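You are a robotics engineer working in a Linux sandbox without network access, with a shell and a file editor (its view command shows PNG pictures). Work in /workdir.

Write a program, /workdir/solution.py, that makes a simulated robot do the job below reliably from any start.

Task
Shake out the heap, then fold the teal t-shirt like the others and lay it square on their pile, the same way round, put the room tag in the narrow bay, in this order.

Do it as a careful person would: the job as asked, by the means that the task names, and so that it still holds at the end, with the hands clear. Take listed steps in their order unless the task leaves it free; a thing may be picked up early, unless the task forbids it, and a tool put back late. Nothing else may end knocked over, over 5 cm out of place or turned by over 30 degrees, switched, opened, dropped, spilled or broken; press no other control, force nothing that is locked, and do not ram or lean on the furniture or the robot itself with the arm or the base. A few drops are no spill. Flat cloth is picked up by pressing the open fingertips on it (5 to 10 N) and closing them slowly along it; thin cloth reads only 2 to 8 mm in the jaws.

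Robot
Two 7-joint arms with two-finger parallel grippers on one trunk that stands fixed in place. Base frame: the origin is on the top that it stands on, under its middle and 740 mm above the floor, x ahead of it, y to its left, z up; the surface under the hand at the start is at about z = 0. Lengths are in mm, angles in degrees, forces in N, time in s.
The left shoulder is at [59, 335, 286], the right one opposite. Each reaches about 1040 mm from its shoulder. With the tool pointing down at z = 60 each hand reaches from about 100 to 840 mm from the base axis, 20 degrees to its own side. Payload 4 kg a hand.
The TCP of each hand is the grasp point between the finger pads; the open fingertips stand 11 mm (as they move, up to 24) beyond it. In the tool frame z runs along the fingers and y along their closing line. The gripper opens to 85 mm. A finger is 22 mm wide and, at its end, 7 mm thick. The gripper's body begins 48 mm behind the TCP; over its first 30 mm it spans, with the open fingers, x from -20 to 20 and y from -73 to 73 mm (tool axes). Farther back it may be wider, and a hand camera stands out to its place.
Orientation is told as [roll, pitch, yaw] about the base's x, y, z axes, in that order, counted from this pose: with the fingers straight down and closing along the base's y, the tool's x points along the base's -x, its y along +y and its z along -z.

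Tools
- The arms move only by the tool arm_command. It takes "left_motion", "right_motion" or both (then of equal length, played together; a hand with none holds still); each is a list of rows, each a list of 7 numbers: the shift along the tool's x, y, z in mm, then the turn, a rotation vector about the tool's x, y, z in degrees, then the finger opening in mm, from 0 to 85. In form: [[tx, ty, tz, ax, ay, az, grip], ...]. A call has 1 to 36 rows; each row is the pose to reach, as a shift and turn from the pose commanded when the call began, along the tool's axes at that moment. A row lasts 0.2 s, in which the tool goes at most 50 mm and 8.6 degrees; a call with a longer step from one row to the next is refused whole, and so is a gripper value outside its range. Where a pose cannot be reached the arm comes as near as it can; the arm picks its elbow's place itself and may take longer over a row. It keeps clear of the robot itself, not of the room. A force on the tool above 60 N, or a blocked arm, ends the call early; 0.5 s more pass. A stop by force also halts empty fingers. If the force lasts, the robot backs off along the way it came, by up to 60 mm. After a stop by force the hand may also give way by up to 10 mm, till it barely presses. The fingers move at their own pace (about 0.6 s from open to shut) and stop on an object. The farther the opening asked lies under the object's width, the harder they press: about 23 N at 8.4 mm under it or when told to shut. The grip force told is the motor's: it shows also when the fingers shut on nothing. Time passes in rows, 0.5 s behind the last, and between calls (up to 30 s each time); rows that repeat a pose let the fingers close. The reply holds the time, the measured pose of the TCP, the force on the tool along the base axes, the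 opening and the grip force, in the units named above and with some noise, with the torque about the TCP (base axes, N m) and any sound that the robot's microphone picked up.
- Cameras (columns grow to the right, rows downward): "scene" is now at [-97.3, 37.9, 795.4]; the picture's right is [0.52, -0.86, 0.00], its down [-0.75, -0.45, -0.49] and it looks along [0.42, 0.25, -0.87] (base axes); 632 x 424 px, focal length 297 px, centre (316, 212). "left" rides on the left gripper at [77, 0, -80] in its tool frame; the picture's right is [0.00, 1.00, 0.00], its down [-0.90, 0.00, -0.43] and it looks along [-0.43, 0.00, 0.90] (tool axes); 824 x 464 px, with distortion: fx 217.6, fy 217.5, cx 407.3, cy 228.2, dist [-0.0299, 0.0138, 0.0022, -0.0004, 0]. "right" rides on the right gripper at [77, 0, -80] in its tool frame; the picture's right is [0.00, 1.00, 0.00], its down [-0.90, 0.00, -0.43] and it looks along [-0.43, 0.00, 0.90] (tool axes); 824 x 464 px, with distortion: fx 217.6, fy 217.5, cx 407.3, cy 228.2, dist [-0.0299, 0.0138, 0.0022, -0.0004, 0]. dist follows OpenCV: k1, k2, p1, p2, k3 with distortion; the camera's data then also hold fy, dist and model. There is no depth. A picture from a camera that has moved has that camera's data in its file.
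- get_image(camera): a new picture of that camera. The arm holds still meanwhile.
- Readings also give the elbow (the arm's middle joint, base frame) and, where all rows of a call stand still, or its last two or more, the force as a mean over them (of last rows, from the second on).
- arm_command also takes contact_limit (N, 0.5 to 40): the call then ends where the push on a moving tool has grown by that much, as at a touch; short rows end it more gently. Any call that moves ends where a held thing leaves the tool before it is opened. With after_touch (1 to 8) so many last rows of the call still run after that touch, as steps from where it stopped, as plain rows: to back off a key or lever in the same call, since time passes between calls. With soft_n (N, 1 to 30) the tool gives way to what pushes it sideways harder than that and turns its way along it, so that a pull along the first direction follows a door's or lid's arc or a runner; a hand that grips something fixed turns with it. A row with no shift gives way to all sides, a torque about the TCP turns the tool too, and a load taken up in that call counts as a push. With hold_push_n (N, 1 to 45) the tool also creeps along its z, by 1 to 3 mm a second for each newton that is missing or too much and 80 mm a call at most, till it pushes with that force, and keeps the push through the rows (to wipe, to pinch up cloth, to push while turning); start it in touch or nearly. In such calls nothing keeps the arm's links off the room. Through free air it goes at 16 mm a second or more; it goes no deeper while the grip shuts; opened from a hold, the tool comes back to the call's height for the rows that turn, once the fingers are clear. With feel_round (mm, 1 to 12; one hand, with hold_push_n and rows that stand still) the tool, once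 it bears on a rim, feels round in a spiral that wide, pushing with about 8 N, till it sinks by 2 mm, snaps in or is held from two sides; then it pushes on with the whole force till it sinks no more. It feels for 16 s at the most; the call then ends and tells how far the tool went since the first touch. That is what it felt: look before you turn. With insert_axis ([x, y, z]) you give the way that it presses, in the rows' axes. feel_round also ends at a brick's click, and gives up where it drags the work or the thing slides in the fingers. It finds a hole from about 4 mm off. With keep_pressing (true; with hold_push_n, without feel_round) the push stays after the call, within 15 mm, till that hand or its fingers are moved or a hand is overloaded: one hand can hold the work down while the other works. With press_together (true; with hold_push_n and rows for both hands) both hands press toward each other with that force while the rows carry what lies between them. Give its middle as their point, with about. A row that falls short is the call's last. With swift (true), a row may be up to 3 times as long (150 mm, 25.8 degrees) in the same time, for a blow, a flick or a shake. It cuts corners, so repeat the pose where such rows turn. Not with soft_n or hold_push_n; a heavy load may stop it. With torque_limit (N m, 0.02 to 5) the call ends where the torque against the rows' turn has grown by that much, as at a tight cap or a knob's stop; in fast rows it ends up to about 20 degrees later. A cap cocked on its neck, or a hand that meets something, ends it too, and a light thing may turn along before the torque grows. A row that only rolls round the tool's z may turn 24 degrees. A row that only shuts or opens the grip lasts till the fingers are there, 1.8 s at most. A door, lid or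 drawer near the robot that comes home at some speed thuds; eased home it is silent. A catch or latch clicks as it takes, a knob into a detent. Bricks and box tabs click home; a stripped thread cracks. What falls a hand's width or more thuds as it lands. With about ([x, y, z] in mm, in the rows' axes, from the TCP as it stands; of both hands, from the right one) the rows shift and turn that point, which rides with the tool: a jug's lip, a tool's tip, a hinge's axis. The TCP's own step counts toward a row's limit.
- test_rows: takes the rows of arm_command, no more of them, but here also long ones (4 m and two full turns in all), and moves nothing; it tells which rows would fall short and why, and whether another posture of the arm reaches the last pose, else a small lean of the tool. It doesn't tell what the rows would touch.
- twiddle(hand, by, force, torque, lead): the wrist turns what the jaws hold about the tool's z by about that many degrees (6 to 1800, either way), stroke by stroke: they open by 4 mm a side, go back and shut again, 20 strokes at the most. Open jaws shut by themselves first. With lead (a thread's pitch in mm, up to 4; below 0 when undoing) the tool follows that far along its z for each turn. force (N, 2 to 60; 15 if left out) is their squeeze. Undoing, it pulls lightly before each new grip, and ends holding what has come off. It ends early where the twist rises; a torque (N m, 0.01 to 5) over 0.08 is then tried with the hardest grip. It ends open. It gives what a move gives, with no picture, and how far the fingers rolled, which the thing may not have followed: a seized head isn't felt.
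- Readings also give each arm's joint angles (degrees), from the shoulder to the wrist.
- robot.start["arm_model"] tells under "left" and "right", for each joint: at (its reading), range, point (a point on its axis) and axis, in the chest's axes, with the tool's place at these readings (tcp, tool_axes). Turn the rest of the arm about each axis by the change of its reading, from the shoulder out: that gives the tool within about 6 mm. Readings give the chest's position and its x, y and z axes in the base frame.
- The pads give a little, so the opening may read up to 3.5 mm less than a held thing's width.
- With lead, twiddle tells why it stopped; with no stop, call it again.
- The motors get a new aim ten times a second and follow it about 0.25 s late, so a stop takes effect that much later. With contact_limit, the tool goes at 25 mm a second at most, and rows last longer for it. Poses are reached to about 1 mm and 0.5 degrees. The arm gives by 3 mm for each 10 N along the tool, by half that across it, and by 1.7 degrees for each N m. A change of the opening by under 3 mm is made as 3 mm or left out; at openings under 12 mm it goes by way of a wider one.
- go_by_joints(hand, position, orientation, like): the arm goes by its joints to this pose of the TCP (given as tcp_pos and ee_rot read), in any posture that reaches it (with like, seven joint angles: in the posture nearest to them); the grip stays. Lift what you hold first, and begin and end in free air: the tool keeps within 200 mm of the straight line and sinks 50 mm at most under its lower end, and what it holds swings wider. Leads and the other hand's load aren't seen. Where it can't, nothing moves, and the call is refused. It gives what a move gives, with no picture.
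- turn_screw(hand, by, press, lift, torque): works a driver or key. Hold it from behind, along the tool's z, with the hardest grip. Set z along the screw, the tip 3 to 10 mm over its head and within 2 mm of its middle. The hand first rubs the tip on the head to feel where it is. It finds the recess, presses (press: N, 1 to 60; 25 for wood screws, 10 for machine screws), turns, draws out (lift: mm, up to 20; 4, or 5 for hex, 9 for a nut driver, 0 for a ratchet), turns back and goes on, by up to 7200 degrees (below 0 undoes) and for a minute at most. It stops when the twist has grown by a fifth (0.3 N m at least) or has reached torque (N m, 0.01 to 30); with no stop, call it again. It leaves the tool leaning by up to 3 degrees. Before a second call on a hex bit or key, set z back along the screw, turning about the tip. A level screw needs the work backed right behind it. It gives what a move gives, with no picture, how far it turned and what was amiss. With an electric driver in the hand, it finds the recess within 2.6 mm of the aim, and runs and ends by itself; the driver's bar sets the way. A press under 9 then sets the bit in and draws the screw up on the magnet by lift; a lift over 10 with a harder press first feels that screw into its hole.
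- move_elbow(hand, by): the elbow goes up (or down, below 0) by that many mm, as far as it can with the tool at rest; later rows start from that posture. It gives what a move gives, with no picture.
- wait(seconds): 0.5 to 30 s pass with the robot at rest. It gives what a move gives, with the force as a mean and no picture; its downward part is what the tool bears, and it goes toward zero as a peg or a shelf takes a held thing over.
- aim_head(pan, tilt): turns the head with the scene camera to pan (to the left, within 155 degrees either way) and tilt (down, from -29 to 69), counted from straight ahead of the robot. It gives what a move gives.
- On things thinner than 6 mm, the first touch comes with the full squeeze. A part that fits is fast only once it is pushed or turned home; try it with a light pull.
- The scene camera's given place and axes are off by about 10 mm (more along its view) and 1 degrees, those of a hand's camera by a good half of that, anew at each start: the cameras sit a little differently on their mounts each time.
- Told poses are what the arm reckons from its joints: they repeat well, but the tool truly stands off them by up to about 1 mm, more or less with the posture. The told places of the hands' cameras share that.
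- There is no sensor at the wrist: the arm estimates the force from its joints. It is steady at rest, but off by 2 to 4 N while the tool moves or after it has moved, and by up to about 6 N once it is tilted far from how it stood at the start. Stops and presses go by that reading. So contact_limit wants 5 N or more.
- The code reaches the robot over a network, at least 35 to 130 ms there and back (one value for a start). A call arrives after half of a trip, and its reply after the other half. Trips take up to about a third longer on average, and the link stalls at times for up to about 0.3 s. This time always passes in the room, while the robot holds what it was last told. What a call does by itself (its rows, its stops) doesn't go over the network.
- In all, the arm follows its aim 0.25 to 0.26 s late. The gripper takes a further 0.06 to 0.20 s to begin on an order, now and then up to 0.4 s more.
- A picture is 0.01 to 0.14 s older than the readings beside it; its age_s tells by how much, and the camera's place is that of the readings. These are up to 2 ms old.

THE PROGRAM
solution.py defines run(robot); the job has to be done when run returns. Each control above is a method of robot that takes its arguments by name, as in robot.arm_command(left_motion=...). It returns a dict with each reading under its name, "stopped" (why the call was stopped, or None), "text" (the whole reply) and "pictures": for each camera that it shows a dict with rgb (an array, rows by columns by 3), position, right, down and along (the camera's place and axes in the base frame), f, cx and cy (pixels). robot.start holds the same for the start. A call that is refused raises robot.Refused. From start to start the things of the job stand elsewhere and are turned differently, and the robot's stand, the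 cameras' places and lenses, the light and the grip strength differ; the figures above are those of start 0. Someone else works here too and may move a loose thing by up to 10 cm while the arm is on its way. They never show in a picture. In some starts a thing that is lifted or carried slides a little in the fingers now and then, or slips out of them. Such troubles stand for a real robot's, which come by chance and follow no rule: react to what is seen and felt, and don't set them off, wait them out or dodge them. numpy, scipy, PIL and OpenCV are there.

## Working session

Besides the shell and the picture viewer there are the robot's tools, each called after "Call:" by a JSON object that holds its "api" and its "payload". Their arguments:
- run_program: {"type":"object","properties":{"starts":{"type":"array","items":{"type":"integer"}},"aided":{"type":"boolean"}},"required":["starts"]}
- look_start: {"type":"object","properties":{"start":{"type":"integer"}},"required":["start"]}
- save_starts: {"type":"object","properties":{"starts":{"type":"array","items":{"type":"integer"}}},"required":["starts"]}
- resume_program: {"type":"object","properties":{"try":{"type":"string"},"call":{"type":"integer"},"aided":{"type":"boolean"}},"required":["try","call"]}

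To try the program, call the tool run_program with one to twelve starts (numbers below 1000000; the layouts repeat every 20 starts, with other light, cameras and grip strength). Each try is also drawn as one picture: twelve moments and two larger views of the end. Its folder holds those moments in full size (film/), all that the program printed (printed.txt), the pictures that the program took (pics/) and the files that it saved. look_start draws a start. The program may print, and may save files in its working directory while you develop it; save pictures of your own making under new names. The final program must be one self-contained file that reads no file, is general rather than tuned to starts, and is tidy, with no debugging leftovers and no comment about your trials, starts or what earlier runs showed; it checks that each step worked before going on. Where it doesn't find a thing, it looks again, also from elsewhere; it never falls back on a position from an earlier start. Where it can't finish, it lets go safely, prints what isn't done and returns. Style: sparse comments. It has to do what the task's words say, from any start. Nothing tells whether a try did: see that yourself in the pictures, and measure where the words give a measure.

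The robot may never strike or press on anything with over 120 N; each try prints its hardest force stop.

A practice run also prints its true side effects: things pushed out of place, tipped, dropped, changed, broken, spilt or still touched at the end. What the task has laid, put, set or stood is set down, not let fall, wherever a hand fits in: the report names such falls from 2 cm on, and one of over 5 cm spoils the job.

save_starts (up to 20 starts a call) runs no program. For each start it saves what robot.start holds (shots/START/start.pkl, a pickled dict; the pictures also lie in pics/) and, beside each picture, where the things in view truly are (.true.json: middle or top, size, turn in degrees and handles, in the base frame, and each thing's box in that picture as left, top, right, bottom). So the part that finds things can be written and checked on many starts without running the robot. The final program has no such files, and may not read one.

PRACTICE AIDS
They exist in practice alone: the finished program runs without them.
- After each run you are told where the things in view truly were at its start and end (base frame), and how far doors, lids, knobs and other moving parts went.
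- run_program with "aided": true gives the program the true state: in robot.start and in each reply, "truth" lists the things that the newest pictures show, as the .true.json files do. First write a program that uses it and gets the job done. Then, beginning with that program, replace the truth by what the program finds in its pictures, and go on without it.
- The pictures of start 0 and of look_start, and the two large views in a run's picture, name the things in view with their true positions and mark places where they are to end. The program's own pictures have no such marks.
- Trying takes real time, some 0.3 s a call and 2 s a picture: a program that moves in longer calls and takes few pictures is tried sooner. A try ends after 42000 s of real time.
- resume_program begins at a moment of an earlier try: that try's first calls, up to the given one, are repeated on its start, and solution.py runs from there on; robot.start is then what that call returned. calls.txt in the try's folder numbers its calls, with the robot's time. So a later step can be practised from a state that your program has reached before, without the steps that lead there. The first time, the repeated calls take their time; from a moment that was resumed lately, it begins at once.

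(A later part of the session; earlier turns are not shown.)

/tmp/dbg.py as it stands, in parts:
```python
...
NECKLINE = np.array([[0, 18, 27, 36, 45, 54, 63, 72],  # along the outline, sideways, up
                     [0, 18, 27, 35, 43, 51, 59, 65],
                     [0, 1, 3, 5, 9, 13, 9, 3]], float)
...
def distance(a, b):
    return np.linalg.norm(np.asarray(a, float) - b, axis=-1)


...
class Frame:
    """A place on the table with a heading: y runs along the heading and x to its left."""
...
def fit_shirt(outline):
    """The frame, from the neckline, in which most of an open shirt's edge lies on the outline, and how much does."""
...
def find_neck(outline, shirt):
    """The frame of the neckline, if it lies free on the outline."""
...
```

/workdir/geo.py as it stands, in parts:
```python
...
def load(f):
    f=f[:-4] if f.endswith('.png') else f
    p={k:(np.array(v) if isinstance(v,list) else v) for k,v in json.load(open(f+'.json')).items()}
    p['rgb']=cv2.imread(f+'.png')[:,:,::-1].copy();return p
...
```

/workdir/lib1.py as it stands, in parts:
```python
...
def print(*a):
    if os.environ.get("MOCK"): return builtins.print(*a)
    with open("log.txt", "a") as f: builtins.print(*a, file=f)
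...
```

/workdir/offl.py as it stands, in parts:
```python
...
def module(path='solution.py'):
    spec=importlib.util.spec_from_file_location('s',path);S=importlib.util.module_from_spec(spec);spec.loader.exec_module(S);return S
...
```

View /workdir/view/a.png

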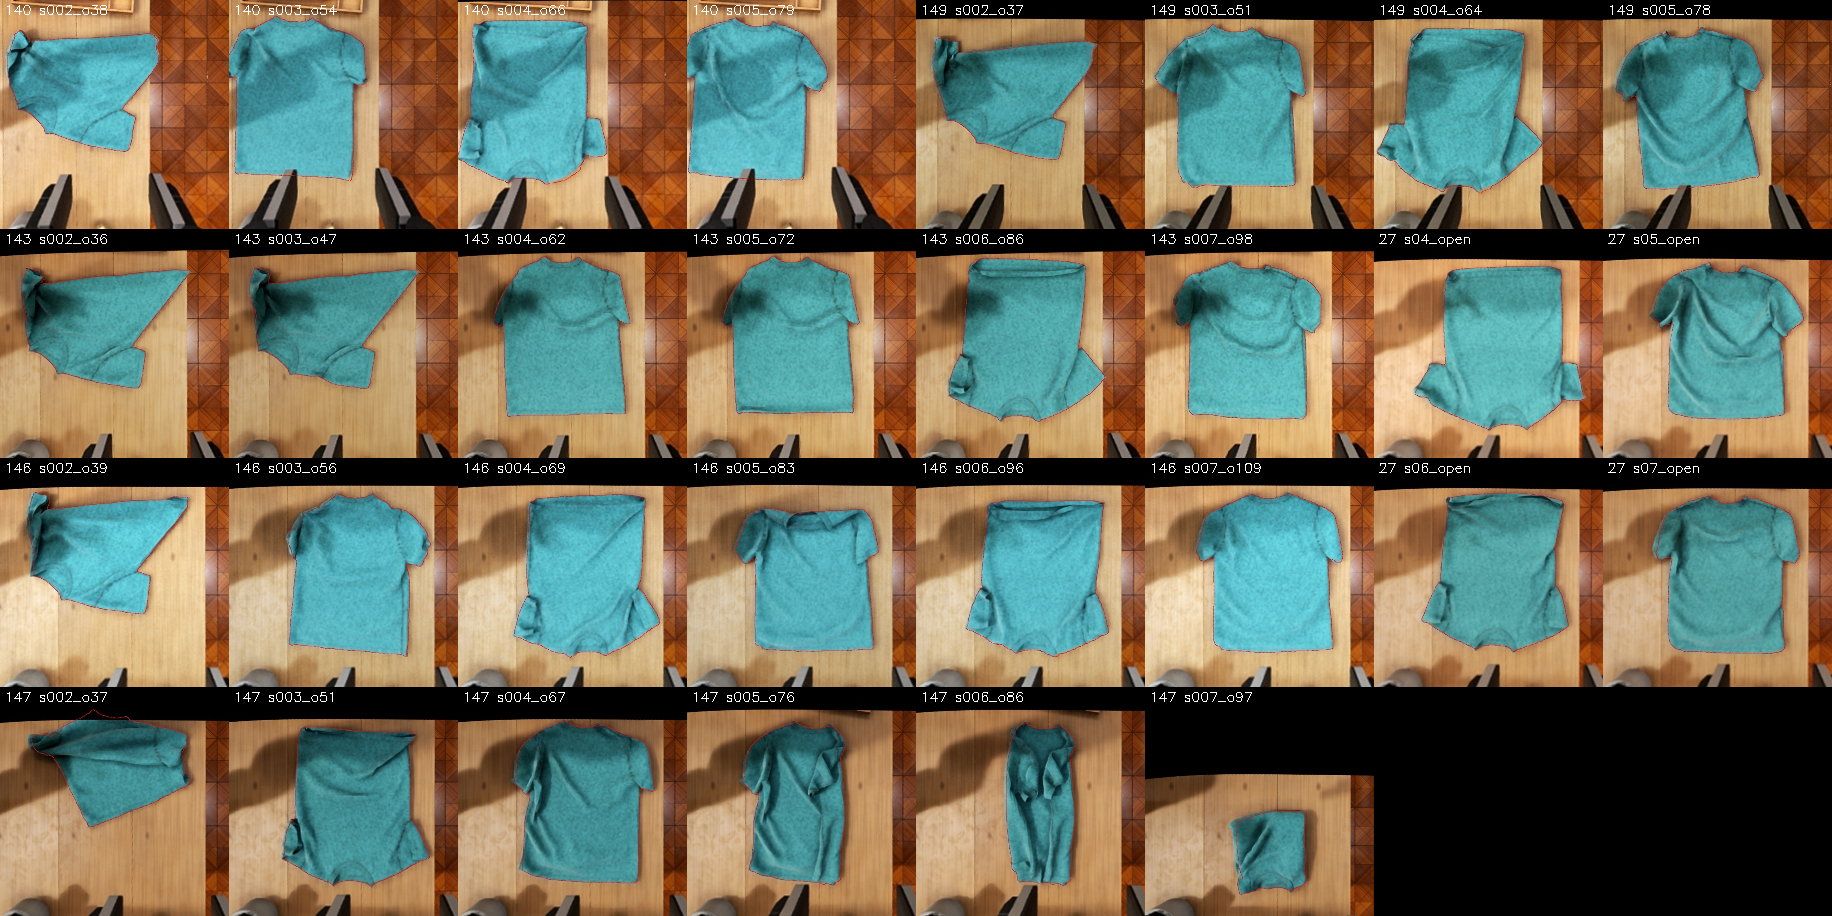

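```bash
cd /workdir && cat > dec2.py <<'EOF'
import sys,pickle,numpy as np,offl,geo,os,io,contextlib,cv2,msheet,glob
S=offl.module('/tmp/dbg.py');S.log=lambda *a:None
res=[]
for n in (141,148):
    d=f'runs/015_start{n}';mount,out=pickle.load(open(d+'/rec.pkl','rb'))
    for k,num,pair,o,fs in out:
        if not pair or o is None: continue
        shirt,m=S.fit_shirt(o);res.append((n,k,o,shirt.origin,shirt.angle,m,fs))
pickle.dump(res,open('/tmp/states.pkl','wb'))
EOF
python dec2.py; cat > dec3.py <<'EOF'
import pickle,numpy as np,offl
S=offl.module('/tmp/dbg.py');S.log=lambda *a:None
def scan(outline):
    near=np.arange(len(outline));steps=np.arange(-24,25)
    sideways,up=(np.interp(abs(3*steps),S.NECKLINE[0],row) for row in S.NECKLINE[1:])
    shape=up+1j*np.sign(steps)*sideways
    pieces=(outline@[1,1j])[(near[:,None]+steps)%len(outline)]
    c,model=pieces-pieces.mean(1,keepdims=True),shape-shape.mean()
    turn=np.exp(1j*np.angle(c@model.conj()));mis=np.sqrt((abs(c-turn[:,None]*model)**2).mean(1));i=mis.argmin()
    o=pieces[i].mean()-turn[i]*shape.mean();return mis[i],np.array([o.real,o.imag]),np.angle(turn[i],True)
for n,k,o,org,ang,m,fs in pickle.load(open('/tmp/states.pkl','rb')):
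    if n==141 and (k<11 or k>40) or n==148 and k>71: continue
    sh=S.Frame(org,ang);neck=S.find_neck(o,sh);mis,p,a=scan(o)
    print(n,k,'m',m,'fit',org.round().astype(int),ang,'neck',None if neck is None else ('fit' if neck is sh else 'own'),'| scan %.1f'%mis,p.round().astype(int),round(a),'d',round(S.distance(p,org)))
EOF
python dec3.py
```

```text
141 12 m 558 fit [424 -58] 258 neck own | scan 1.1 [438 -33] -92 d 28
141 14 m 570 fit [425 -54] 260 neck own | scan 1.4 [441 -32] -91 d 27
141 16 m 546 fit [432 -52] 262 neck own | scan 1.2 [442 -31] -89 d 23
141 18 m 600 fit [427 -39] 264 neck own | scan 1.8 [434 -30] -94 d 12
141 20 m 606 fit [451 -43] 268 neck None | scan 3.4 [452 -31] -83 d 13
141 22 m 576 fit [436 -45] 266 neck own | scan 1.8 [435 -37] -89 d 8
141 24 m 564 fit [439 -49] 266 neck own | scan 2.2 [440 -37] -85 d 12
141 26 m 630 fit [439 -50] 266 neck own | scan 3.1 [439 -39] -86 d 11
141 28 m 600 fit [450 -20] 272 neck own | scan 1.2 [452 -21] -88 d 2
141 30 m 672 fit [452 -48] 268 neck None | scan 3.5 [367 325] 39 d 382
141 32 m 618 fit [455 -43] 268 neck None | scan 3.3 [376 320] 33 d 371
141 34 m 624 fit [437 -25] 268 neck own | scan 1.4 [439 -25] -94 d 1
141 36 m 654 fit [442 -52] 266 neck None | scan 3.6 [563 111] 49 d 203
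141 38 m 642 fit [434 -28] 266 neck own | scan 1.1 [440 -26] -94 d 6
141 40 m 672 fit [446 -30] 268 neck own | scan 1.6 [442 -30] -91 d 4
148 2 m 570 fit [223 146] 188 neck None | scan 2.7 [297 164] 160 d 76
148 4 m 432 fit [787 341] 32 neck None | scan 3.2 [569   2] -86 d 403
148 6 m 666 fit [524 -45] 280 neck own | scan 1.7 [535 -42] -81 d 12
148 8 m 690 fit [526 -25] 280 neck own | scan 1.3 [534 -20] -80 d 9
148 10 m 480 fit [503 428] 90 neck None | scan 3.1 [350 120] -180 d 344
148 12 m 516 fit [809 264] 30 neck None | scan 3.1 [468  22] -143 d 418
148 13 m 492 fit [684 142] 348 neck None | scan 4.8 [606 103] 46 d 87
148 15 m 474 fit [776 157] 358 neck None | scan 3.1 [431 200] 12 d 347
148 17 m 528 fit [723  93] 348 neck None | scan 3.7 [334 259] 170 d 424
148 18 m 630 fit [227 -63] 218 neck None | scan 3.0 [507 208] 43 d 389
148 20 m 942 fit [440 -65] 264 neck own | scan 1.3 [446 -67] -95 d 6
148 22 m 906 fit [442 -54] 266 neck own | scan 0.8 [445 -52] -93 d 4
148 24 m 888 fit [448 -51] 268 neck own | scan 0.7 [451 -50] -91 d 3
148 26 m 372 fit [729 419] 32 neck None | scan 2.2 [463 225] 42 d 329
148 28 m 756 fit [484 -56] 272 neck own | scan 1.2 [490 -49] -84 d 10
148 30 m 726 fit [505 -51] 276 neck own | scan 1.7 [506 -44] -81 d 7
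148 32 m 744 fit [551 -30] 282 neck fit | scan 3.1 [383 280] 31 d 353
148 34 m 672 fit [491 -59] 276 neck own | scan 1.7 [493 -51] -83 d 8
148 36 m 642 fit [509 -41] 280 neck own | scan 1.6 [512 -35] -75 d 6
148 38 m 732 fit [522 -49] 278 neck own | scan 2.0 [528 -34] -75 d 17
148 40 m 642 fit [549 -27] 282 neck own | scan 2.9 [541 -28] -77 d 8
148 42 m 636 fit [599  -3] 292 neck fit | scan 3.5 [374 273] 34 d 356
148 44 m 558 fit [634  18] 296 neck None | scan 2.8 [624 -17] -53 d 37
148 46 m 438 fit [509 405] 82 neck None | scan 2.4 [331 275] 177 d 220
148 48 m 480 fit [730 121] 352 neck None | scan 2.7 [370 291] 40 d 398
148 49 m 468 fit [499 415] 84 neck None | scan 2.7 [356 290] 46 d 190
148 51 m 498 fit [716  97] 352 neck None | scan 3.0 [327 280] 171 d 431
148 52 m 516 fit [718  99] 352 neck None | scan 3.4 [323 265] 171 d 428
148 53 m 600 fit [247 282] 132 neck None | scan 2.6 [ 422 -110] -49 d 430
148 54 m 588 fit [255 292] 130 neck None | scan 2.6 [ 424 -109] -49 d 435
148 55 m 666 fit [ 598 -129] 312 neck None | scan 3.6 [321 -16] -132 d 300
148 57 m 462 fit [ 266 -168] 228 neck None | scan 2.4 [525 -23] -109 d 297
148 58 m 474 fit [ 269 -169] 230 neck None | scan 2.6 [522 -17] -106 d 295
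148 59 m 468 fit [ 280 -180] 232 neck None | scan 2.6 [523 -14] -104 d 293
148 60 m 468 fit [ 274 -174] 232 neck None | scan 2.5 [524 -15] -105 d 296
148 62 m 462 fit [ 259 -142] 226 neck None | scan 2.9 [509   0] -111 d 288
148 64 m 678 fit [461 -63] 266 neck own | scan 2.7 [452 -61] -90 d 9
148 66 m 570 fit [453 -50] 266 neck own | scan 2.4 [455 -48] -88 d 3
148 68 m 582 fit [442 -67] 266 neck own | scan 1.9 [437 -64] -90 d 6
148 70 m 570 fit [439 -65] 270 neck own | scan 1.6 [438 -64] -88 d 2
```

```bash
cd /workdir && ls && wc -l src/*.py && cat src/job.py
```

```text
build.py
calib_test.py
chk.py
dec.py
dec2.py
dec3.py
ev.py
exp
fin.py
geo.py
ikfit.py
kin.py
lib0.py
lib1.py
lst.py
mk.sh
mock0.py
mock1.py
mont.py
msheet.py
offl.py
pics
qshow.py
rec.py
record.py
runs
seq.py
sheet.py
shots
solution.py
src
start0
t10.py
t11.py
t12.py
t2.py
t3.py
t4.py
t5.py
t6.py
t7.py
t8.py
t9.py
t_things.py
trymock.py
view
   12 src/debug.py
  632 src/job.py
  260 src/motion.py
  240 src/things.py
  191 src/vision.py
 1335 total


# One finger stays at xy; the other comes from that way, leaning by the scoop.
Pinch = namedtuple("Pinch", "xy way opening scoop", defaults=(38.0, 0.0))

LOOK_ROUND = (((450, 330, 305, -90), (380, -80, 275, -70)),
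              ((400, 200, 235, -180), (380, -100, 305, -160)),
              ((430, 200, 305, -270), (380, -120, 255, -250)))
SIDES = {"left": 1, "right": -1}
CORNER = 74.0
EDGES = {"hem": (400, (-15, -10)), "shoulders": (380, (0, -30)), "side": (330, (0, -35))}  # hang, place
DESCENT = ((0, 500), (0.12, 430), (0.5, 175), (0.82, 50), (1, 31))
FOLD_ARC = ((0.03, 0.12), (0.13, 0.24), (0.29, 0.33), (0.49, 0.36), (0.68, 0.34), (0.85, 0.26), (0.96, 0.14), (1, 0))


def shaken(pose):
    return [pose + dz * UP for dz in (0, -70, -70, 0, 0, -70, -70, 0, 0)]


def along_edge(outline, i, inward, opening):
    """A pinch that closes along the outline, just inside a tip."""
    return Pinch(outline[i] + 13 * inward - opening / 2 * left_of(inward), left_of(inward), opening)


def corner_pinches(box, outline, depth, opening, scoop):
    """Two pinches across the far end of a folded shirt, near its corners."""
    x, y = box.local(outline)
    ends = {h: y[abs(x - side * CORNER) < 8].max(initial=0) for h, side in SIDES.items()}
    return {h: Pinch(box.at(side * CORNER, ends[h] - depth), box.ahead, opening, scoop) for h, side in SIDES.items()}


def by_hand(stops):
    return {h: [stop[h] for stop in stops] for h in HANDS}


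def walk_from(outline, i, way, far):
    """The indices along the outline from i on, till it is that far away."""
    walk = (i + way * np.arange(len(outline) // 2)) % len(outline)
    return walk[:np.argmax(np.r_[distance(outline[walk], outline[i]) > far, True]) + 1]


def in_reach_of_both(outline, holds):
    """Whether each hand can take its place without the arms crossing."""
    line = outline[holds["left"]] - outline[holds["right"]]
    return np.linalg.norm(line) > 205 and abs(wrap(heading(line) - 90)) < 78


def holds_near(outline, places):
    """The outline's points next to two places, shared out between the hands."""
    ends = [distance(outline, place).argmin() for place in places]
    holds = dict(zip(HANDS, sorted(ends, key=lambda i: -outline[i, 1])))
    return holds if in_reach_of_both(outline, holds) else None


def shoulder_holds(outline, neck, way):
    """The left hand's place lies that way along the outline from the collar."""
    collar = distance(outline, neck.origin).argmin()
    holds = {h: walk_from(outline, collar, side * way, 128)[-1] for h, side in SIDES.items()}
    return holds if in_reach_of_both(outline, holds) else None


class Job:
    def __init__(self, robot):
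        self.robot, self.arms, self.eyes = robot, Arms(robot), Eyes(robot)
        self.table = self.work = self.pile = self.heap = self.tag = None
        self.trunk = self.tray_edge = None
        self.shaken, self.back_up, self.lays, self.missed = False, None, [], []

    # Looking

    def look_from(self, xy, height, camera_side=None, hand="left"):
        """A view down on a place."""
        arms = self.arms
        side = heading(xy - SHOULDER[hand][:2]) if camera_side is None else camera_side
        stand = xy - 25 * direction(side)
        if hand == "left":
            stand -= max(200 - distance(stand, SHOULDER["right"][:2]), 0) * direction(side)
        yaw = arms.easy_yaws({hand: side + 180}, [({hand: stand}, 0)], 360)[hand]
        with contextlib.suppress(Setback):
            arms.reach({hand: [self.risen(hand), arms.aim(hand, stand, height, yaw)]})
        return self.eyes.view(hand)

    def risen(self, hand, z=135.0):
        now = self.arms.pose[hand]
        return self.arms.aim(hand, z=max(now[2], z), lean=now[LEAN])

    def park(self, hand):
        """Swing an arm out of the way."""
        place = SHOULDER[hand][:2] + (np.array([420, 0]) if hand == "left" else np.array([270, -230]))
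        yaw = self.arms.easy_yaws({hand: 0}, [({hand: place}, 0)], 30)[hand]
        self.arms.reach({hand: [self.risen(hand, 180), self.arms.aim(hand, place, 290, yaw)]})

    def seek(self, name, find, views=(), last_seen=None):
        """What find makes of the views at hand, else of new ones by the left hand and the head."""
        def new_views():
            if last_seen is not None:
                yield self.look_from(last_seen, 270)
            yield self.eyes.view("scene")
            for hand in HANDS:
                self.park(hand)
            for pan, tilt in ((30, 60), (-30, 65), (60, 50), (10, 45)):
                self.arms.take(self.robot.aim_head(pan=pan, tilt=tilt))
                yield self.eyes.view("scene")
            for place in ((560, 560), (620, 280), (420, 80), (290, -130), (200, -260)):
                yield self.look_from(np.array(place, float), 280)

        for view in itertools.chain(views, new_views()):
            found = find(view)
            if found is not None:
                return found
        raise Setback(f"the {name} is nowhere to be seen")

    def look_round(self):
        views = [self.eyes.view(c, p) for c, p in self.robot.start["pictures"].items()]
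        for stand in LOOK_ROUND:
            self.arms.go({h: [self.arms.aim(h, p[:2], p[2], p[3])] for h, p in zip(HANDS, stand)}, pace=100)
            views += [self.eyes.view(h) for h in HANDS]
        views = self.eyes.calibrate(views)
        head, hands = [v for v in views if v.camera == "scene"], [v for v in views if v.camera != "scene"]
        self.table = self.seek("table's edge", find_table, head + hands)
        self.pile = self.seek("pile", find_pile, hands + head)
        self.heap = middle_of(self.seek("teal shirt", find_shirt, hands + head))
        self.tag = next(filter(None, map(find_tag, head + hands)), None)
        self.choose_work_place()

    def choose_work_place(self):
        """Between the mast, the table's edge and the tray; the neckline is to lie at the origin."""
        table = self.table
        self.trunk = table.local((0, 0))[0]
        x, y = table.local(Frame(self.pile.origin, self.pile.angle, 340, 226).corners())
        near = np.argsort(y)[:2]
        near = near[np.argsort(x[near])]
        self.tray_edge = np.interp([110, 330], x[near], y[near]).min()
        past_mast = np.sqrt(max(115 ** 2 - (333 - self.trunk) ** 2, 0))
        self.work = Frame(table.at(220, min(max(past_mast + 440, 500), self.tray_edge - 42)), table.angle)
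        log("PLACE", "trunk", round(self.trunk), "tray", round(self.tray_edge), "top", table.local(self.work.origin)[1].round())  #DBG

    def survey(self, centre, z=4.0, height=345.0):
        """Both hands look down on the shirt."""
        arms, place = self.arms, Frame(centre, self.table.angle)
        spots = {"left": place.at(110, 45), "right": place.at(-110, 0)}
        yaws = arms.easy_yaws({h: place.angle + 180 for h in HANDS}, [(spots, 0)], 360)
        grips = {"left": 85, "right": 50}
        arms.reach({h: [self.risen(h), arms.aim(h, spots[h], height, yaws[h], grips[h])] for h in HANDS})
        views = [self.eyes.view(h) for h in HANDS]
        outline = teal_outline(views, z)
        snap({4: "open", 7: "side", 12: "half"}[z], views[1].top(z)[0], lines=[] if outline is None else [outline])  #DBG
        if outline is None:
            self.shaken = False
            raise Miss("the shirt is not where it was laid")
        return outline, views

    def look_at_pile(self):
        self.pile = self.seek("pile", find_pile, last_seen=self.pile.origin)
        log("PILE", self.pile.origin.round(), round(self.pile.angle, 1), round(self.pile.length), round(self.pile.width))  #DBG

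    # Handling cloth

    def pinch(self, pinches, later=(), surface=1.0, feel=False):
        """Press the open fingertips on the cloth and close them along it; later holds the stops to come."""
        arms = self.arms
        centres = {h: p.xy + p.way * p.opening / 2 for h, p in pinches.items()}
        yaws = arms.easy_yaws({h: heading(p.way) - 90 for h, p in pinches.items()}, [(centres, 0), *later])
        give = {h: left_of(p.way) for h, p in pinches.items()}
        poses = eased({h: arms.aim(h, centres[h], surface + 4, yaws[h], p.opening, -p.scoop * p.way)
                       for h, p in pinches.items()}, give)
        for pose in poses.values():
            pose[2] += touch_height(pose)
        arms.reach({h: [p + 85 * UP] for h, p in poses.items()})
        if feel:
            arms.go({h: [p - surface * UP] for h, p in poses.items()}, ease=False, contact_limit=7)
        elif not arms.go({h: [p + 15 * UP, p] for h, p in poses.items()}, ease=False):
            raise Setback("a hand does not get down to the cloth")
        for h, pose in poses.items():
            pose[2] = arms.pose[h][2]
        arms.play([{h: poses[h] - shut * p.opening * np.r_[p.way / 2, 0, 0, 1, 0, 0] for h, p in pinches.items()}
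                   for shut in (0, 0, 0, 0.25, 0.5, 0.75, 1, 1.02)], hold_push_n=7)
        if min(map(arms.width, pinches)) < 2:
            self.missed += [centres[h] for h in pinches if arms.width(h) < 2]
            self.let_go({h: p.way for h, p in pinches.items()})
            raise Miss("the fingers caught too little cloth")
        self.missed = []

    def carry(self, paths, pace=48.0):
        arrived = self.arms.go(paths, pace)
        if not all(map(self.arms.holds, paths)):
            raise Setback("the load slipped out of the fingers")
        if not arrived:
            self.arms.raise_elbows(paths)
            if not self.arms.go({h: p[-1:] for h, p in paths.items()}):
                raise Setback("an arm does not get to its place")

    def let_go(self, ways, opening=36.0):
        """Open so that one finger smooths the pinched edge down that way, and rise."""
        paths = {}
        for h, way in ways.items():
            shut = self.arms.pose[h].copy()
            free = shut + np.r_[way * opening / 2, 0, 0, opening - shut[GRIP], 0, 0]
            free[2] += max(touch_height(free) - touch_height(shut), 0)
            paths[h] = [(shut + free) / 2, free, free + UP, free + 20 * UP, free + 62 * UP]
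        self.arms.go(paths)

    def put_down(self):
        """Lower what the hands hold onto the work place and leave them empty and raised."""
        arms = self.arms
        holding = [h for h in HANDS if arms.holds(h)]
        if holding and self.work is not None:
            high = {h: max(arms.pose[h][2], 120) for h in HANDS}
            spots = {h: self.work.at(110 * SIDES[h] if len(holding) == 2 else 0, -230) for h in holding}
            for h in set(HANDS) - set(holding):
                arms.go({h: [arms.aim(h, z=high[h] + 60, grip=50)]})
                self.park(h)
            low = {h: arms.aim(h, spots[h] + 110 * self.work.ahead, 12 if arms.width(h) < 20 else 0) for h in holding}
            arms.go({h: [arms.aim(h, z=high[h]), arms.aim(h, spots[h], high[h]), low[h]] for h in holding})
        opened = {h: arms.aim(h, grip=max(arms.width(h) + 10, 50), lean=arms.pose[h][LEAN]) for h in HANDS}
        arms.go({h: [pose] * 3 for h, pose in opened.items()}, ease=False)
        arms.go({h: [self.risen(h, 180)] for h in HANDS})

    def lay(self, end, half, length, yaws):
        """Shake what hangs from both hands, then draw it onto the table so that the hands finish at the end."""
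        def at(back, z, room=0.0):
            outward = end.at(half, -back) - SHOULDER["left"][:2]
            shift = max(room - np.linalg.norm(outward), 0) * unit(outward)
            return {h: self.arms.aim(h, end.at(side * half, -back) + shift, z, yaws[h]) for h, side in SIDES.items()}

        top, paths = at(length - 110, length + 66, room=290), {}
        for h in HANDS:
            first = self.risen(h, 195)
            first[:2] += 0.3 * (top[h][:2] - first[:2])
            paths[h] = [first] + shaken(top[h]) + [at(length + 45, length + z)[h] for z in (36, 6)]
        self.carry(paths, pace=80)
        self.arms.raise_elbows()
        stops = [at(length - 15, length - 34), at(0.6 * length, 0.5 * length - 14), at(0.3 * length, 0.2 * length - 4),
                 at(45, 26), at(0, 9), at(0, 5)]
        self.carry(by_hand(stops))

    def turn_over(self, travel, rise):
        """Lead each pinch over an arc to the end of its travel."""
        def arc(start, step):
            far = np.linalg.norm(step)
            return [start + np.r_[step * ahead, far * up + rise * min(0.35 + 3 * ahead, 1), 0, 0, 0, 0]
                    for ahead, up in FOLD_ARC]

        self.carry({h: arc(self.arms.pose[h], step) for h, step in travel.items()})
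        self.let_go({h: unit(step) for h, step in travel.items()})

    # Shaking out and spreading

    def shake_out(self, pick=None):
        """Hang the shirt by a tip, shake it, take its lowest tip too and lay it out between the two."""
        arms, table = self.arms, self.table
        self.park("right")
        view = self.look_from(self.heap + 50 * unit(self.heap - SHOULDER["left"][:2]), 270 if self.shaken else 235)
        outline = find_shirt(view)
        if outline is None:
            self.heap = middle_of(self.seek("teal shirt", find_shirt))
            raise Miss("the shirt has been moved")
        if pick is None:
            middle = middle_of(outline)
            long = np.linalg.eigh(np.cov(outline.T))[1][:, 1]
            reach = (outline - middle) @ long * np.sign(long @ middle)
            pick = outline[reach > reach.max() - 25].mean(0)
        misses = sum(distance(outline, place) < 45 for place in self.missed)
        awkward = (misses > 1) | (table.local(outline)[0] < 35) | self.pile.covers(outline, 118, 130)
        i = (distance(outline, pick) + 999 * awkward).argmin()
        inward = inward_at(outline, i, 10)
        snap("heap", view.top(4)[0], [outline[i]], [outline])  #DBG
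        high = table.at(self.trunk - 140, self.tray_edge - 150)
        tail = table.at(max(self.trunk - 290, 110), self.tray_edge - 385)
        head = table.at(self.trunk + 190, self.tray_edge - 35)
        aside = 225 + 0.6 * max(570 - self.tray_edge, 0)  # keeps the hem off the mast
        end = Frame(table.at(max(self.trunk - aside, 130), self.tray_edge - 75), table.angle)
        later = [({"left": tail}, 0), ({"left": end.at(205, -340)}, -45)]
        if self.pile.covers(middle_of(outline), 95, 115):
            self.pinch({"left": Pinch(middle_of(outline) - 20 * inward, inward)}, later, PILE_TOP, feel=True)
        else:
            self.pinch({"left": along_edge(outline, i, inward, 50)}, later, 3)
        self.heap, self.back_up, self.lays = self.work.at(0, -230), None, []
< truncated lines 332-432 >
...ide, as x outwards and y."""
        sleeve = np.where((y > -200) & (y < -15), x - 0.25 * abs(y + 150), -999).argmax()
        hem = max(y[np.where(y < -320, x - 0.35 * y, -999).argmax()], 22 - shirt.length)
        stance = np.r_[0, shirt.angle + 180, 0, -20 * shirt.ahead]
        while hem < -340 and crowding({"right": np.r_[shirt.at(side * 150, hem), stance]}).any():
            hem += 8
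        edges = {"left": (x[sleeve] - 5, y[sleeve] + 5), "right": (x[abs(y - hem) < 12].max(initial=0), hem)}
        if side < 0:  # both fingers have to stand on the table
            edges = {h: (min(x, self.table.local(shirt.at(0, y))[0] - 22), y) for h, (x, y) in edges.items()}
        return edges

    def fold_side(self, shirt, outline, side):
        """Fold a side with its sleeve onto the back, so that the pile's width is left."""
        crease, way = self.pile.width / 2 - 5, side * shirt.left
        for attempt in range(4):
            x, y = shirt.local(outline)
            x = side * x
            log("SIDE", side, [int(x[abs(y + a) < 12].max(initial=0)) for a in range(30, 450, 45)])  #DBG
            if x.max() < crease + 27:
                return outline
            edges = {h: e for h, e in self.side_edges(shirt, x, y, side).items() if e[0] > crease + 20}
            if not edges or attempt == 3:
                break
            pinches = {h: Pinch(shirt.at(side * (x - 27), y), way, 38, 4 * attempt) for h, (x, y) in edges.items()}
            across = {h: max(2 * (x - 29 - crease) + 16 * (h == "right"), 30) for h, (x, y) in edges.items()}
            back = {"left": way + 0.15 * shirt.ahead, "right": way}  # the slant draws the shoulder in
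            with contextlib.suppress(Miss):
                self.pinch(pinches)
                self.turn_over({h: -far * back[h] for h, far in across.items()}, 8)
            outline, _ = self.survey(shirt.at(0, -215), 7)
        raise Setback("a side does not stay folded")

    def fold_in_half(self, shirt, outline):
        """Bring the collar over onto the hem, so that the pile's length is left."""
        for attempt in range(5):
            strip = measure_folded(outline, shirt)
            log("STRIP", strip.origin.round(), round(strip.angle, 1), round(strip.length), round(strip.width))  #DBG
            if strip.length < 400 or abs(strip.width - self.pile.width + 6) > 28:
                break
            pinches = corner_pinches(strip, outline, 32 + 8 * attempt, 42 + 8 * attempt, min(4 * attempt, 8))
            spots = {h: strip.local(p.xy) for h, p in pinches.items()}
            crease = strip.length / 2 - self.pile.length - 16
            try:
                self.pinch(pinches, [({h: strip.at(x, 2 * crease - y) for h, (x, y) in spots.items()}, 0)], 3)
            except Miss:
                outline, _ = self.survey(strip.origin, 7)
                continue
            self.turn_over({h: 2 * (crease - y) * strip.ahead for h, (x, y) in spots.items()}, 14)
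            return Frame(strip.at(0, crease - self.pile.length / 2), strip.angle)
        raise Setback("the shirt does not fold in half")

    def measure_package(self, frame, outline, growth=0):
        """The folded shirt's box, headed towards its fold, if it will be like those on the pile."""
        package = measure_folded(outline, frame)
        x, y = package.local(outline)  #DBG
        full = area_of(outline) / package.length / package.width  #DBG
        log("PACKAGE", package.origin.round(), round(package.angle, 1), round(package.length), round(package.width), "x", x.min().round(), x.max().round(), "full %.2f" % full)  #DBG
        if max(abs(package.length - self.pile.length - 10), abs(package.width + growth - self.pile.width - 7)) > 25:
            raise Setback("the folded shirt is not of the pile's size")
        return package

    def drape(self, package, outline, floor, attempt):
        """Take the package by its fold, and draw it onto the pile from the collar's end."""
        arms, depth, bite = self.arms, 30, 20
        goal = Frame(self.pile.origin, self.pile.angle + 180)
        turn = wrap(goal.angle - package.angle)
        pinches = corner_pinches(package, outline, depth, depth + 14, 10 + 4 * attempt)
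        spots = {h: np.array(package.local(p.xy + (depth - bite) * p.way)) for h, p in pinches.items()}
        hang = package.length / 2 + np.mean([y for x, y in spots.values()])
        later = [({h: goal.at(x, y - back) for h, (x, y) in spots.items()}, turn) for back in (0, hang)]
        self.pinch(pinches, later, floor + 5)
        held = {h: arms.pose[h].copy() for h in HANDS}

        def turned(places, z, angle):
            spin = Rotation.from_euler("z", angle, degrees=True).as_matrix()[:2, :2]
            return {h: arms.aim(h, places[h], z, held[h][YAW] + angle, lean=spin @ held[h][LEAN]) for h in HANDS}

        def over_pile(back, z):
            places = {h: goal.at(x, y - back) for h, (x, y) in spots.items()}
            return turned(places, z, wrap(goal.angle - package.angle))

        def on_the_way(part, z, share):
            start, end = (np.mean([p[:2] for p in poses.values()], 0) for poses in (held, over_pile(hang + 25, z)))
            frame = Frame(start + part * (end - start), package.angle + share * turn)
            outward = frame.at(CORNER, 0) - SHOULDER["left"][:2]
            frame.origin += max(205 + 0.65 * z - np.linalg.norm(outward), 0) * unit(unit(outward) + package.ahead)
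            return turned({h: frame.at(side * CORNER, 0) for h, side in SIDES.items()}, z, share * turn)

        high = PILE_TOP + hang + 30
        stops = [on_the_way(part, floor + z, 0) for part, z in ((0, 30), (0.075, 0.55 * hang), (0.15, hang + 25))]
        stops += [on_the_way(0.5, high, 0.4), on_the_way(0.8, high, 0.8), over_pile(hang + 25, high)]
        self.carry(by_hand(stops), pace=45)
        arms.raise_elbows()
        pile = next(filter(None, (find_pile(self.eyes.view(camera)) for camera in Eyes.CAMERAS)), None)
        log("PILE AGAIN", pile and (np.round(self.pile.local(pile.origin)), round(wrap(pile.angle - self.pile.angle), 1)))  #DBG
        if pile is not None and distance(pile.origin, self.pile.origin) > 15:
            angle = self.pile.angle + wrap(pile.angle - self.pile.angle, 180)
            self.pile, goal = Frame(pile.origin, angle, pile.length, pile.width), Frame(pile.origin, angle + 180)
        stops = [over_pile(hang + 20, PILE_TOP + hang + 8)]
        stops += [over_pile((hang + 15) * (1 - t), PILE_TOP + 12 + (hang - 12) * (1 - t ** 1.2))
                  for t in (0.15, 0.35, 0.55, 0.75, 0.9, 1, 1)]
        self.carry(by_hand(stops), pace=35)
        self.let_go({h: goal.ahead for h in HANDS}, depth + 10)
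        arms.go({h: [self.risen(h, 200)] for h in HANDS})

    def stack(self, frame):
        """Lay the folded shirt on the pile, and again if its edges are not over the pile's."""
        floor = 0.0
        for attempt in range(3):
            if not floor:
                outline, _ = self.survey(frame.origin, 12, 260)
                package = self.measure_package(frame, outline, growth=14)
                self.park("right")
                self.look_at_pile()
            try:
                self.drape(package, outline, floor, attempt)
                floor = PILE_TOP
            except Miss:
                if not floor:
                    continue
            pile = self.pile
            self.heap = pile.origin
            self.park("right")
            views = [self.look_from(pile.origin, 280)]
            outline = teal_outline(views, PILE_TOP + 10)
            if outline is None:
                break
            snap("final", views[0].top(PILE_TOP + 10)[0], lines=[outline, pile.corners()])  #DBG
            package = self.measure_package(Frame(pile.origin, pile.angle + 180), outline)
            x, y = pile.local(outline)
            beyond = np.array([x.max(), -x.min(), y.max(), -y.min()]) - np.repeat([pile.width, pile.length], 2) / 2 - 4
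            log("FINAL", "beyond (left right collar fold)", beyond.round(), "box", np.round(pile.local(package.origin)), round(wrap(package.angle - pile.angle, 180), 1))  #DBG
            if VAR.pop("spoil", "") == "pile": break  #DBG
            if abs(beyond).max() < (23 if attempt else 20):
                return
        raise Setback("the shirt does not lie square on the pile")

    def do_shirt(self):
        shirt, outline = self.spread()
        for side in (-1, 1):
            outline = self.fold_side(shirt, outline, side)
        if VAR.get("spoil") == "strip": VAR.pop("spoil"); raise Setback("spoilt")  #DBG
        self.stack(self.fold_in_half(shirt, outline))

    # The tag

    def feel_down(self, pose, last):
        """Lower the left hand, gently over the last stretch; tells whether it got there."""
        if self.arms.pose["left"][2] > pose[2] + last + 8:
            self.arms.go({"left": [pose + last * UP]}, ease=False)
        for limit in (7, 10):
            self.arms.go({"left": [pose]}, ease=False, contact_limit=limit)
            if self.arms.pose["left"][2] < pose[2] + 7:
                return True
        return False

    def take_tag(self, tag, yaw, lean, by_ends, floor=0.0):
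        """Grip the tag by its ends or sides, after a last look from above; tells the grip's height."""
        arms, width = self.arms, 74 if by_ends else 31
        offset = np.zeros(2) if by_ends else -0.75 * lean
        for _ in range(4):
            yaw += wrap(tag.angle - 90 * by_ends - yaw, 180)
            arms.reach({"left": [arms.aim("left", tag.origin + offset, 115, yaw, min(width + 25, 85), lean)]})
            seen = find_tag(self.eyes.view("left"), tag.origin, 150, floor + TAG_HEIGHT)
            log("TAG", seen and (seen.origin.round(1), round(seen.angle), round(seen.length), round(seen.width)))  #DBG
            if seen is None:
                raise Miss("the tag is not where it was")
            shift, turn = seen.origin - tag.origin, wrap(seen.angle - tag.angle, 180)
            self.tag = tag = seen
            if np.linalg.norm(shift) > 30:
                raise Miss("the tag has been moved")
            if np.linalg.norm(shift) < 8 and abs(turn) < 6:
                break
        else:
            raise Miss("the tag does not lie still")
        pose = arms.aim("left", tag.origin + offset, 0, yaw + turn, width, lean)
        pose[2], pose[GRIP] = floor + 4 + touch_height(pose), arms.pose["left"][GRIP]
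        if not self.feel_down(pose, 80 if self.pile.covers(tag.origin, 150, 140) else 28):
            raise Miss("a finger came down on something")
        pose[GRIP] = width - 12
        arms.go({"left": [pose] * 3}, ease=False)
        if abs(arms.width("left") - width) > 7:
            raise Miss("the fingers missed the tag")
        return pose[2] - floor

    def set_down(self, pose):
        """Lower the tag till it stands, and let go."""
        arms = self.arms
        self.carry({"left": [pose + 22 * UP]})
        if not self.feel_down(pose - 2 * UP, 24):
            raise Setback("the tag does not go down to the bottom")
        free = arms.aim("left", grip=min(arms.width("left") + 20, 85), lean=arms.pose["left"][LEAN])
        arms.go({"left": [free] * 3 + [free + 90 * UP]}, ease=False)

    def look_at_bay(self):
        """The narrow bay, at whichever end of the pile it is."""
        ends = [Frame(self.pile.at(0, -end * PILE_TO_BAY), self.pile.angle + 90 - 90 * end) for end in (1, -1)]
        return self.seek("narrow bay", lambda view: find_bay(view, *ends), last_seen=self.pile.at(0, -130))

    def do_tag(self):
        arms = self.arms
        self.park("right")
        bay = self.look_at_bay()
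        self.tag = tag = self.seek("room tag", find_tag, [self.eyes.view("scene")], self.tag and self.tag.origin)
        if distance(tag.origin, SHOULDER["right"][:2]) < 135:  # too near the other arm's foot for wide open jaws
            lean = -20 * tag.ahead * np.sign(tag.ahead @ (tag.origin - SHOULDER["right"][:2]))
            self.take_tag(tag, arms.easy_yaws({"left": tag.angle}, [({"left": tag.origin}, 0)])["left"], lean, False)
            held = arms.pose["left"].copy()
            shift = np.r_[self.work.at(0, -330) - held[:2], 0, 0, 0, 0, 0]
            self.carry({"left": [held + 25 * UP, held + shift + 25 * UP]})
            self.set_down(held + shift)
            self.tag = tag = Frame(self.tag.origin + shift[:2], self.tag.angle)
        near_end = -np.sign(bay.left @ bay.origin)
        before, spot = bay.at(210 * near_end, 0), bay.at(25 * near_end, 0)
        tilt = easy_lean("left", np.r_[spot, 10], bay.ahead) @ bay.ahead
        yaw = arms.easy_yaws({"left": bay.angle}, [({"left": spot}, 0)], 360)["left"]
        first = yaw + wrap(tag.angle - 90 - yaw, 180)
        arms.reach({"left": [self.risen("left"), arms.aim("left", tag.origin, 170, first)]})
        z = self.take_tag(tag, first, tilt * direction(first), True, BAY_FLOOR * bay.covers(tag.origin, 110, 30))
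        lean = tilt * bay.ahead
        high = z + (110 if self.pile.covers(np.linspace(arms.xy("left"), before), 170, 160).any() else 36)
        self.carry({"left": [self.risen("left", high), arms.aim("left", before, high, yaw, lean=lean)]})
        arms.raise_elbows(["left"])
        self.carry({"left": [arms.aim("left", xy, z + 36, yaw, lean=lean) for xy in (before, spot)]}, pace=35)
        self.set_down(arms.aim("left", spot, z + BAY_FLOOR, yaw, lean=lean))
        arms.go({"left": [self.risen("left", 150)]})
        view = self.eyes.view("left")
        bay, self.tag = find_bay(view, bay) or self.look_at_bay(), find_tag(view, spot, 100, BAY_FLOOR + TAG_HEIGHT)
        log("TAG IN BAY", self.tag and (np.round(bay.local(self.tag.origin)), round(wrap(self.tag.angle - bay.angle - 90, 180))))  #DBG
        if self.tag is None or not bay.covers(self.tag.corners(), 112, 32).all():
            raise Setback("the tag does not lie in the narrow bay")

    def see_through(self, step, tries, what):
        """Try a step till it has worked, letting go safely after each setback."""
        for _ in range(tries):
            try:
                step()
                return True
            except (Setback, self.robot.Refused) as setback:
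                log("SETBACK", setback)  #DBG
                why = setback
            with contextlib.suppress(Setback, self.robot.Refused):
                self.put_down()
        print(f"Not done: {what}, as {why}.")
        return False


def run(robot):
    job = Job(robot)
    VAR.update(VARIANTS.get(tuple(int(round(x)) for x in robot.start["left_tcp_pos"][:2]), {})); log("VARIANT", VAR)  #DBG
    if job.see_through(job.look_round, 2, "the whole job"):
        job.see_through(job.do_shirt, 4, "folding the shirt and laying it on the pile")
        job.see_through(job.do_tag, 8, "putting the tag in the narrow bay")
        job.see_through(lambda: job.park("left"), 2, "drawing the hand back")
```

```bash
cd /workdir && sed -n 250,365p src/job.py
```

```text
        """Hang the shirt by a tip, shake it, take its lowest tip too and lay it out between the two."""
        arms, table = self.arms, self.table
        self.park("right")
        view = self.look_from(self.heap + 50 * unit(self.heap - SHOULDER["left"][:2]), 270 if self.shaken else 235)
        outline = find_shirt(view)
        if outline is None:
            self.heap = middle_of(self.seek("teal shirt", find_shirt))
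            raise Miss("the shirt has been moved")
        if pick is None:
            middle = middle_of(outline)
            long = np.linalg.eigh(np.cov(outline.T))[1][:, 1]
            reach = (outline - middle) @ long * np.sign(long @ middle)
            pick = outline[reach > reach.max() - 25].mean(0)
        misses = sum(distance(outline, place) < 45 for place in self.missed)
        awkward = (misses > 1) | (table.local(outline)[0] < 35) | self.pile.covers(outline, 118, 130)
        i = (distance(outline, pick) + 999 * awkward).argmin()
        inward = inward_at(outline, i, 10)
        snap("heap", view.top(4)[0], [outline[i]], [outline])  #DBG
        high = table.at(self.trunk - 140, self.tray_edge - 150)
        tail = table.at(max(self.trunk - 290, 110), self.tray_edge - 385)
        head = table.at(self.trunk + 190, self.tray_edge - 35)
        aside = 225 + 0.6 * max(570 - self.tray_edge, 0)  # keeps the hem off the mast
        end = Frame(table.at(max(self.trunk - aside, 130), self.tray_edge - 75), table.angle)
        later = [({"left": tail}, 0), ({"left": end.at(205, -340)}, -45)]
        if self.pile.covers(middle_of(outline), 95, 115):
            self.pinch({"left": Pinch(middle_of(outline) - 20 * inward, inward)}, later, PILE_TOP, feel=True)
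        else:
            self.pinch({"left": along_edge(outline, i, inward, 50)}, later, 3)
        self.heap, self.back_up, self.lays = self.work.at(0, -230), None, []
        start = arms.xy("left")
        descent = [arms.aim("left", tail + part * (head - tail), z) for part, z in DESCENT]
        ascent = [arms.aim("left", start + 60 * inward, 225), arms.aim("left", start + 0.25 * (high - start), 490)]
        self.carry({"left": ascent + shaken(arms.aim("left", high, 555)) + descent[:1]}, pace=80)
        self.carry({"left": descent[1:]}, pace=60)
        self.shaken = True
        for behind in (400, 240):
            view = self.look_from(head + behind * unit(tail - head), 250, heading(head - tail), "right")
            outline = find_shirt(view)
            if outline is not None:
                break
        else:
            raise Setback("the shirt's far tip is out of sight")
        i = distance(outline, arms.xy("left")).argmax()
        inward = unit(arms.xy("left") - outline[i])
        turn = wrap(table.angle + 90 - heading(inward))
        snap("strip", view.top(4)[0], [outline[i]], [outline])  #DBG
        later = [({"right": end.at(-205, y)}, turn) for y in (0, -340)]
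        self.pinch({"right": along_edge(outline, i, inward, 40)}, later, 2)
        yaws = {"left": arms.pose["left"][YAW] - 45, "right": arms.pose["right"][YAW] + turn}
        self.lay(end, 0.485 * distance(arms.xy("left"), arms.xy("right")), 300, yaws)
        self.let_go({h: np.zeros(2) for h in HANDS}, 50)

    def lay_by(self, edge, outline, holds):
        """Pinch an edge at two places, shake the shirt and lay it flat with that edge ahead."""
        length, place = EDGES[edge]
        end = Frame(self.work.at(*place), self.work.angle)
        line = unit(outline[holds["left"]] - outline[holds["right"]])
        turn = wrap(end.angle + 90 - heading(line))
        turns_over = sum(left_of(line) @ inward_at(outline, i) for i in holds.values()) < 0
        outward = left_of(line) * (1 if turns_over else -1)
        half = distance(outline[holds["left"]], outline[holds["right"]]) / 2
        self.pinch({h: Pinch(outline[i] - 27 * outward, outward, 36) for h, i in holds.items()},
                   [({h: end.at(half * side, y) for h, side in SIDES.items()}, turn) for y in (0, -420)])
        half = distance(self.arms.xy("left"), self.arms.xy("right")) / 2
        self.lay(end, half, length, {h: self.arms.pose[h][YAW] + turn for h in HANDS})
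        self.let_go({h: end.ahead for h in HANDS})
        self.lays.append(edge)
        if self.back_up is not None:
            self.back_up = self.back_up != turns_over
        log("LAID", edge, "back up", self.back_up)  #DBG

    def tell_face(self, neck, views, clear):
        """Which face is up, by the collar's front seam; a crumpled collar may hide it, so then what is known stays."""
        seams = [seam for seam in (front_seam(view, neck) for view in views) if seam is not None]
        if not seams:
            self.park("right")
            seams = [front_seam(self.look_from(neck.at(0, -30), 220), neck) or 0]
        log("SEAM", np.round(seams, 2), clear, self.back_up)  #DBG
        if self.back_up is None or max(seams) > 1.2 or clear and max(seams) < 0.75:
            self.back_up = max(seams) < 0.92

    def open_further(self, outline, shirt, matched, neck):
        """One step towards a shirt that lies open: by its hem, else by its shoulders or a side, else by a tip."""
        collar = neck or matched > 700 and collar_gap(outline, shirt) < 50 and shirt
        hem = (matched > 490 and hem_gap(outline, shirt) < (25 if collar else 45)
               and holds_near(outline, shirt.at(np.array([132, -132]), -420)))
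        nearly_done = self.back_up and shirt.ahead @ self.work.ahead > 0.5
        if hem and self.lays[-1:] != ["hem"] and (neck is None or nearly_done):
            return self.lay_by("hem", outline, hem)
        way = 1 if self.back_up else -1  # the left hand is to take the wearer's left side
        shoulders = collar and shoulder_holds(outline, collar, way)
        if shoulders:
            return self.lay_by("shoulders", outline, shoulders)
        on_table = outline[self.table.local(outline)[0] > 22]
        side = holds_near(on_table, shirt.at(way * np.array([160, 215]), np.array([-395, -140])))
        if collar and hem and side and self.back_up is not None and self.lays[-1:] != ["side"]:
            return self.lay_by("side", on_table, side)
        shoulders = collar and shoulder_holds(outline, collar, -way)
        if shoulders:
            return self.lay_by("shoulders", outline, shoulders)
        self.shake_out(sharpest_tip(outline))

    def spread(self):
        """Get the shirt to lie open on its front, with its collar away from the robot."""
        self.back_up, self.lays = None, []
        for _ in range(14):
            with contextlib.suppress(Miss):
                if not self.shaken:
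                    self.shake_out()
                outline, views = self.survey(self.work.at(0, -215))
                self.heap = middle_of(outline)
                if len(self.missed) > 2 or len(self.lays) > 9:
                    self.shake_out(sharpest_tip(outline))
                    continue
                shirt, matched = fit_shirt(outline)
                neck = find_neck(outline, shirt) if matched > 580 else None
```

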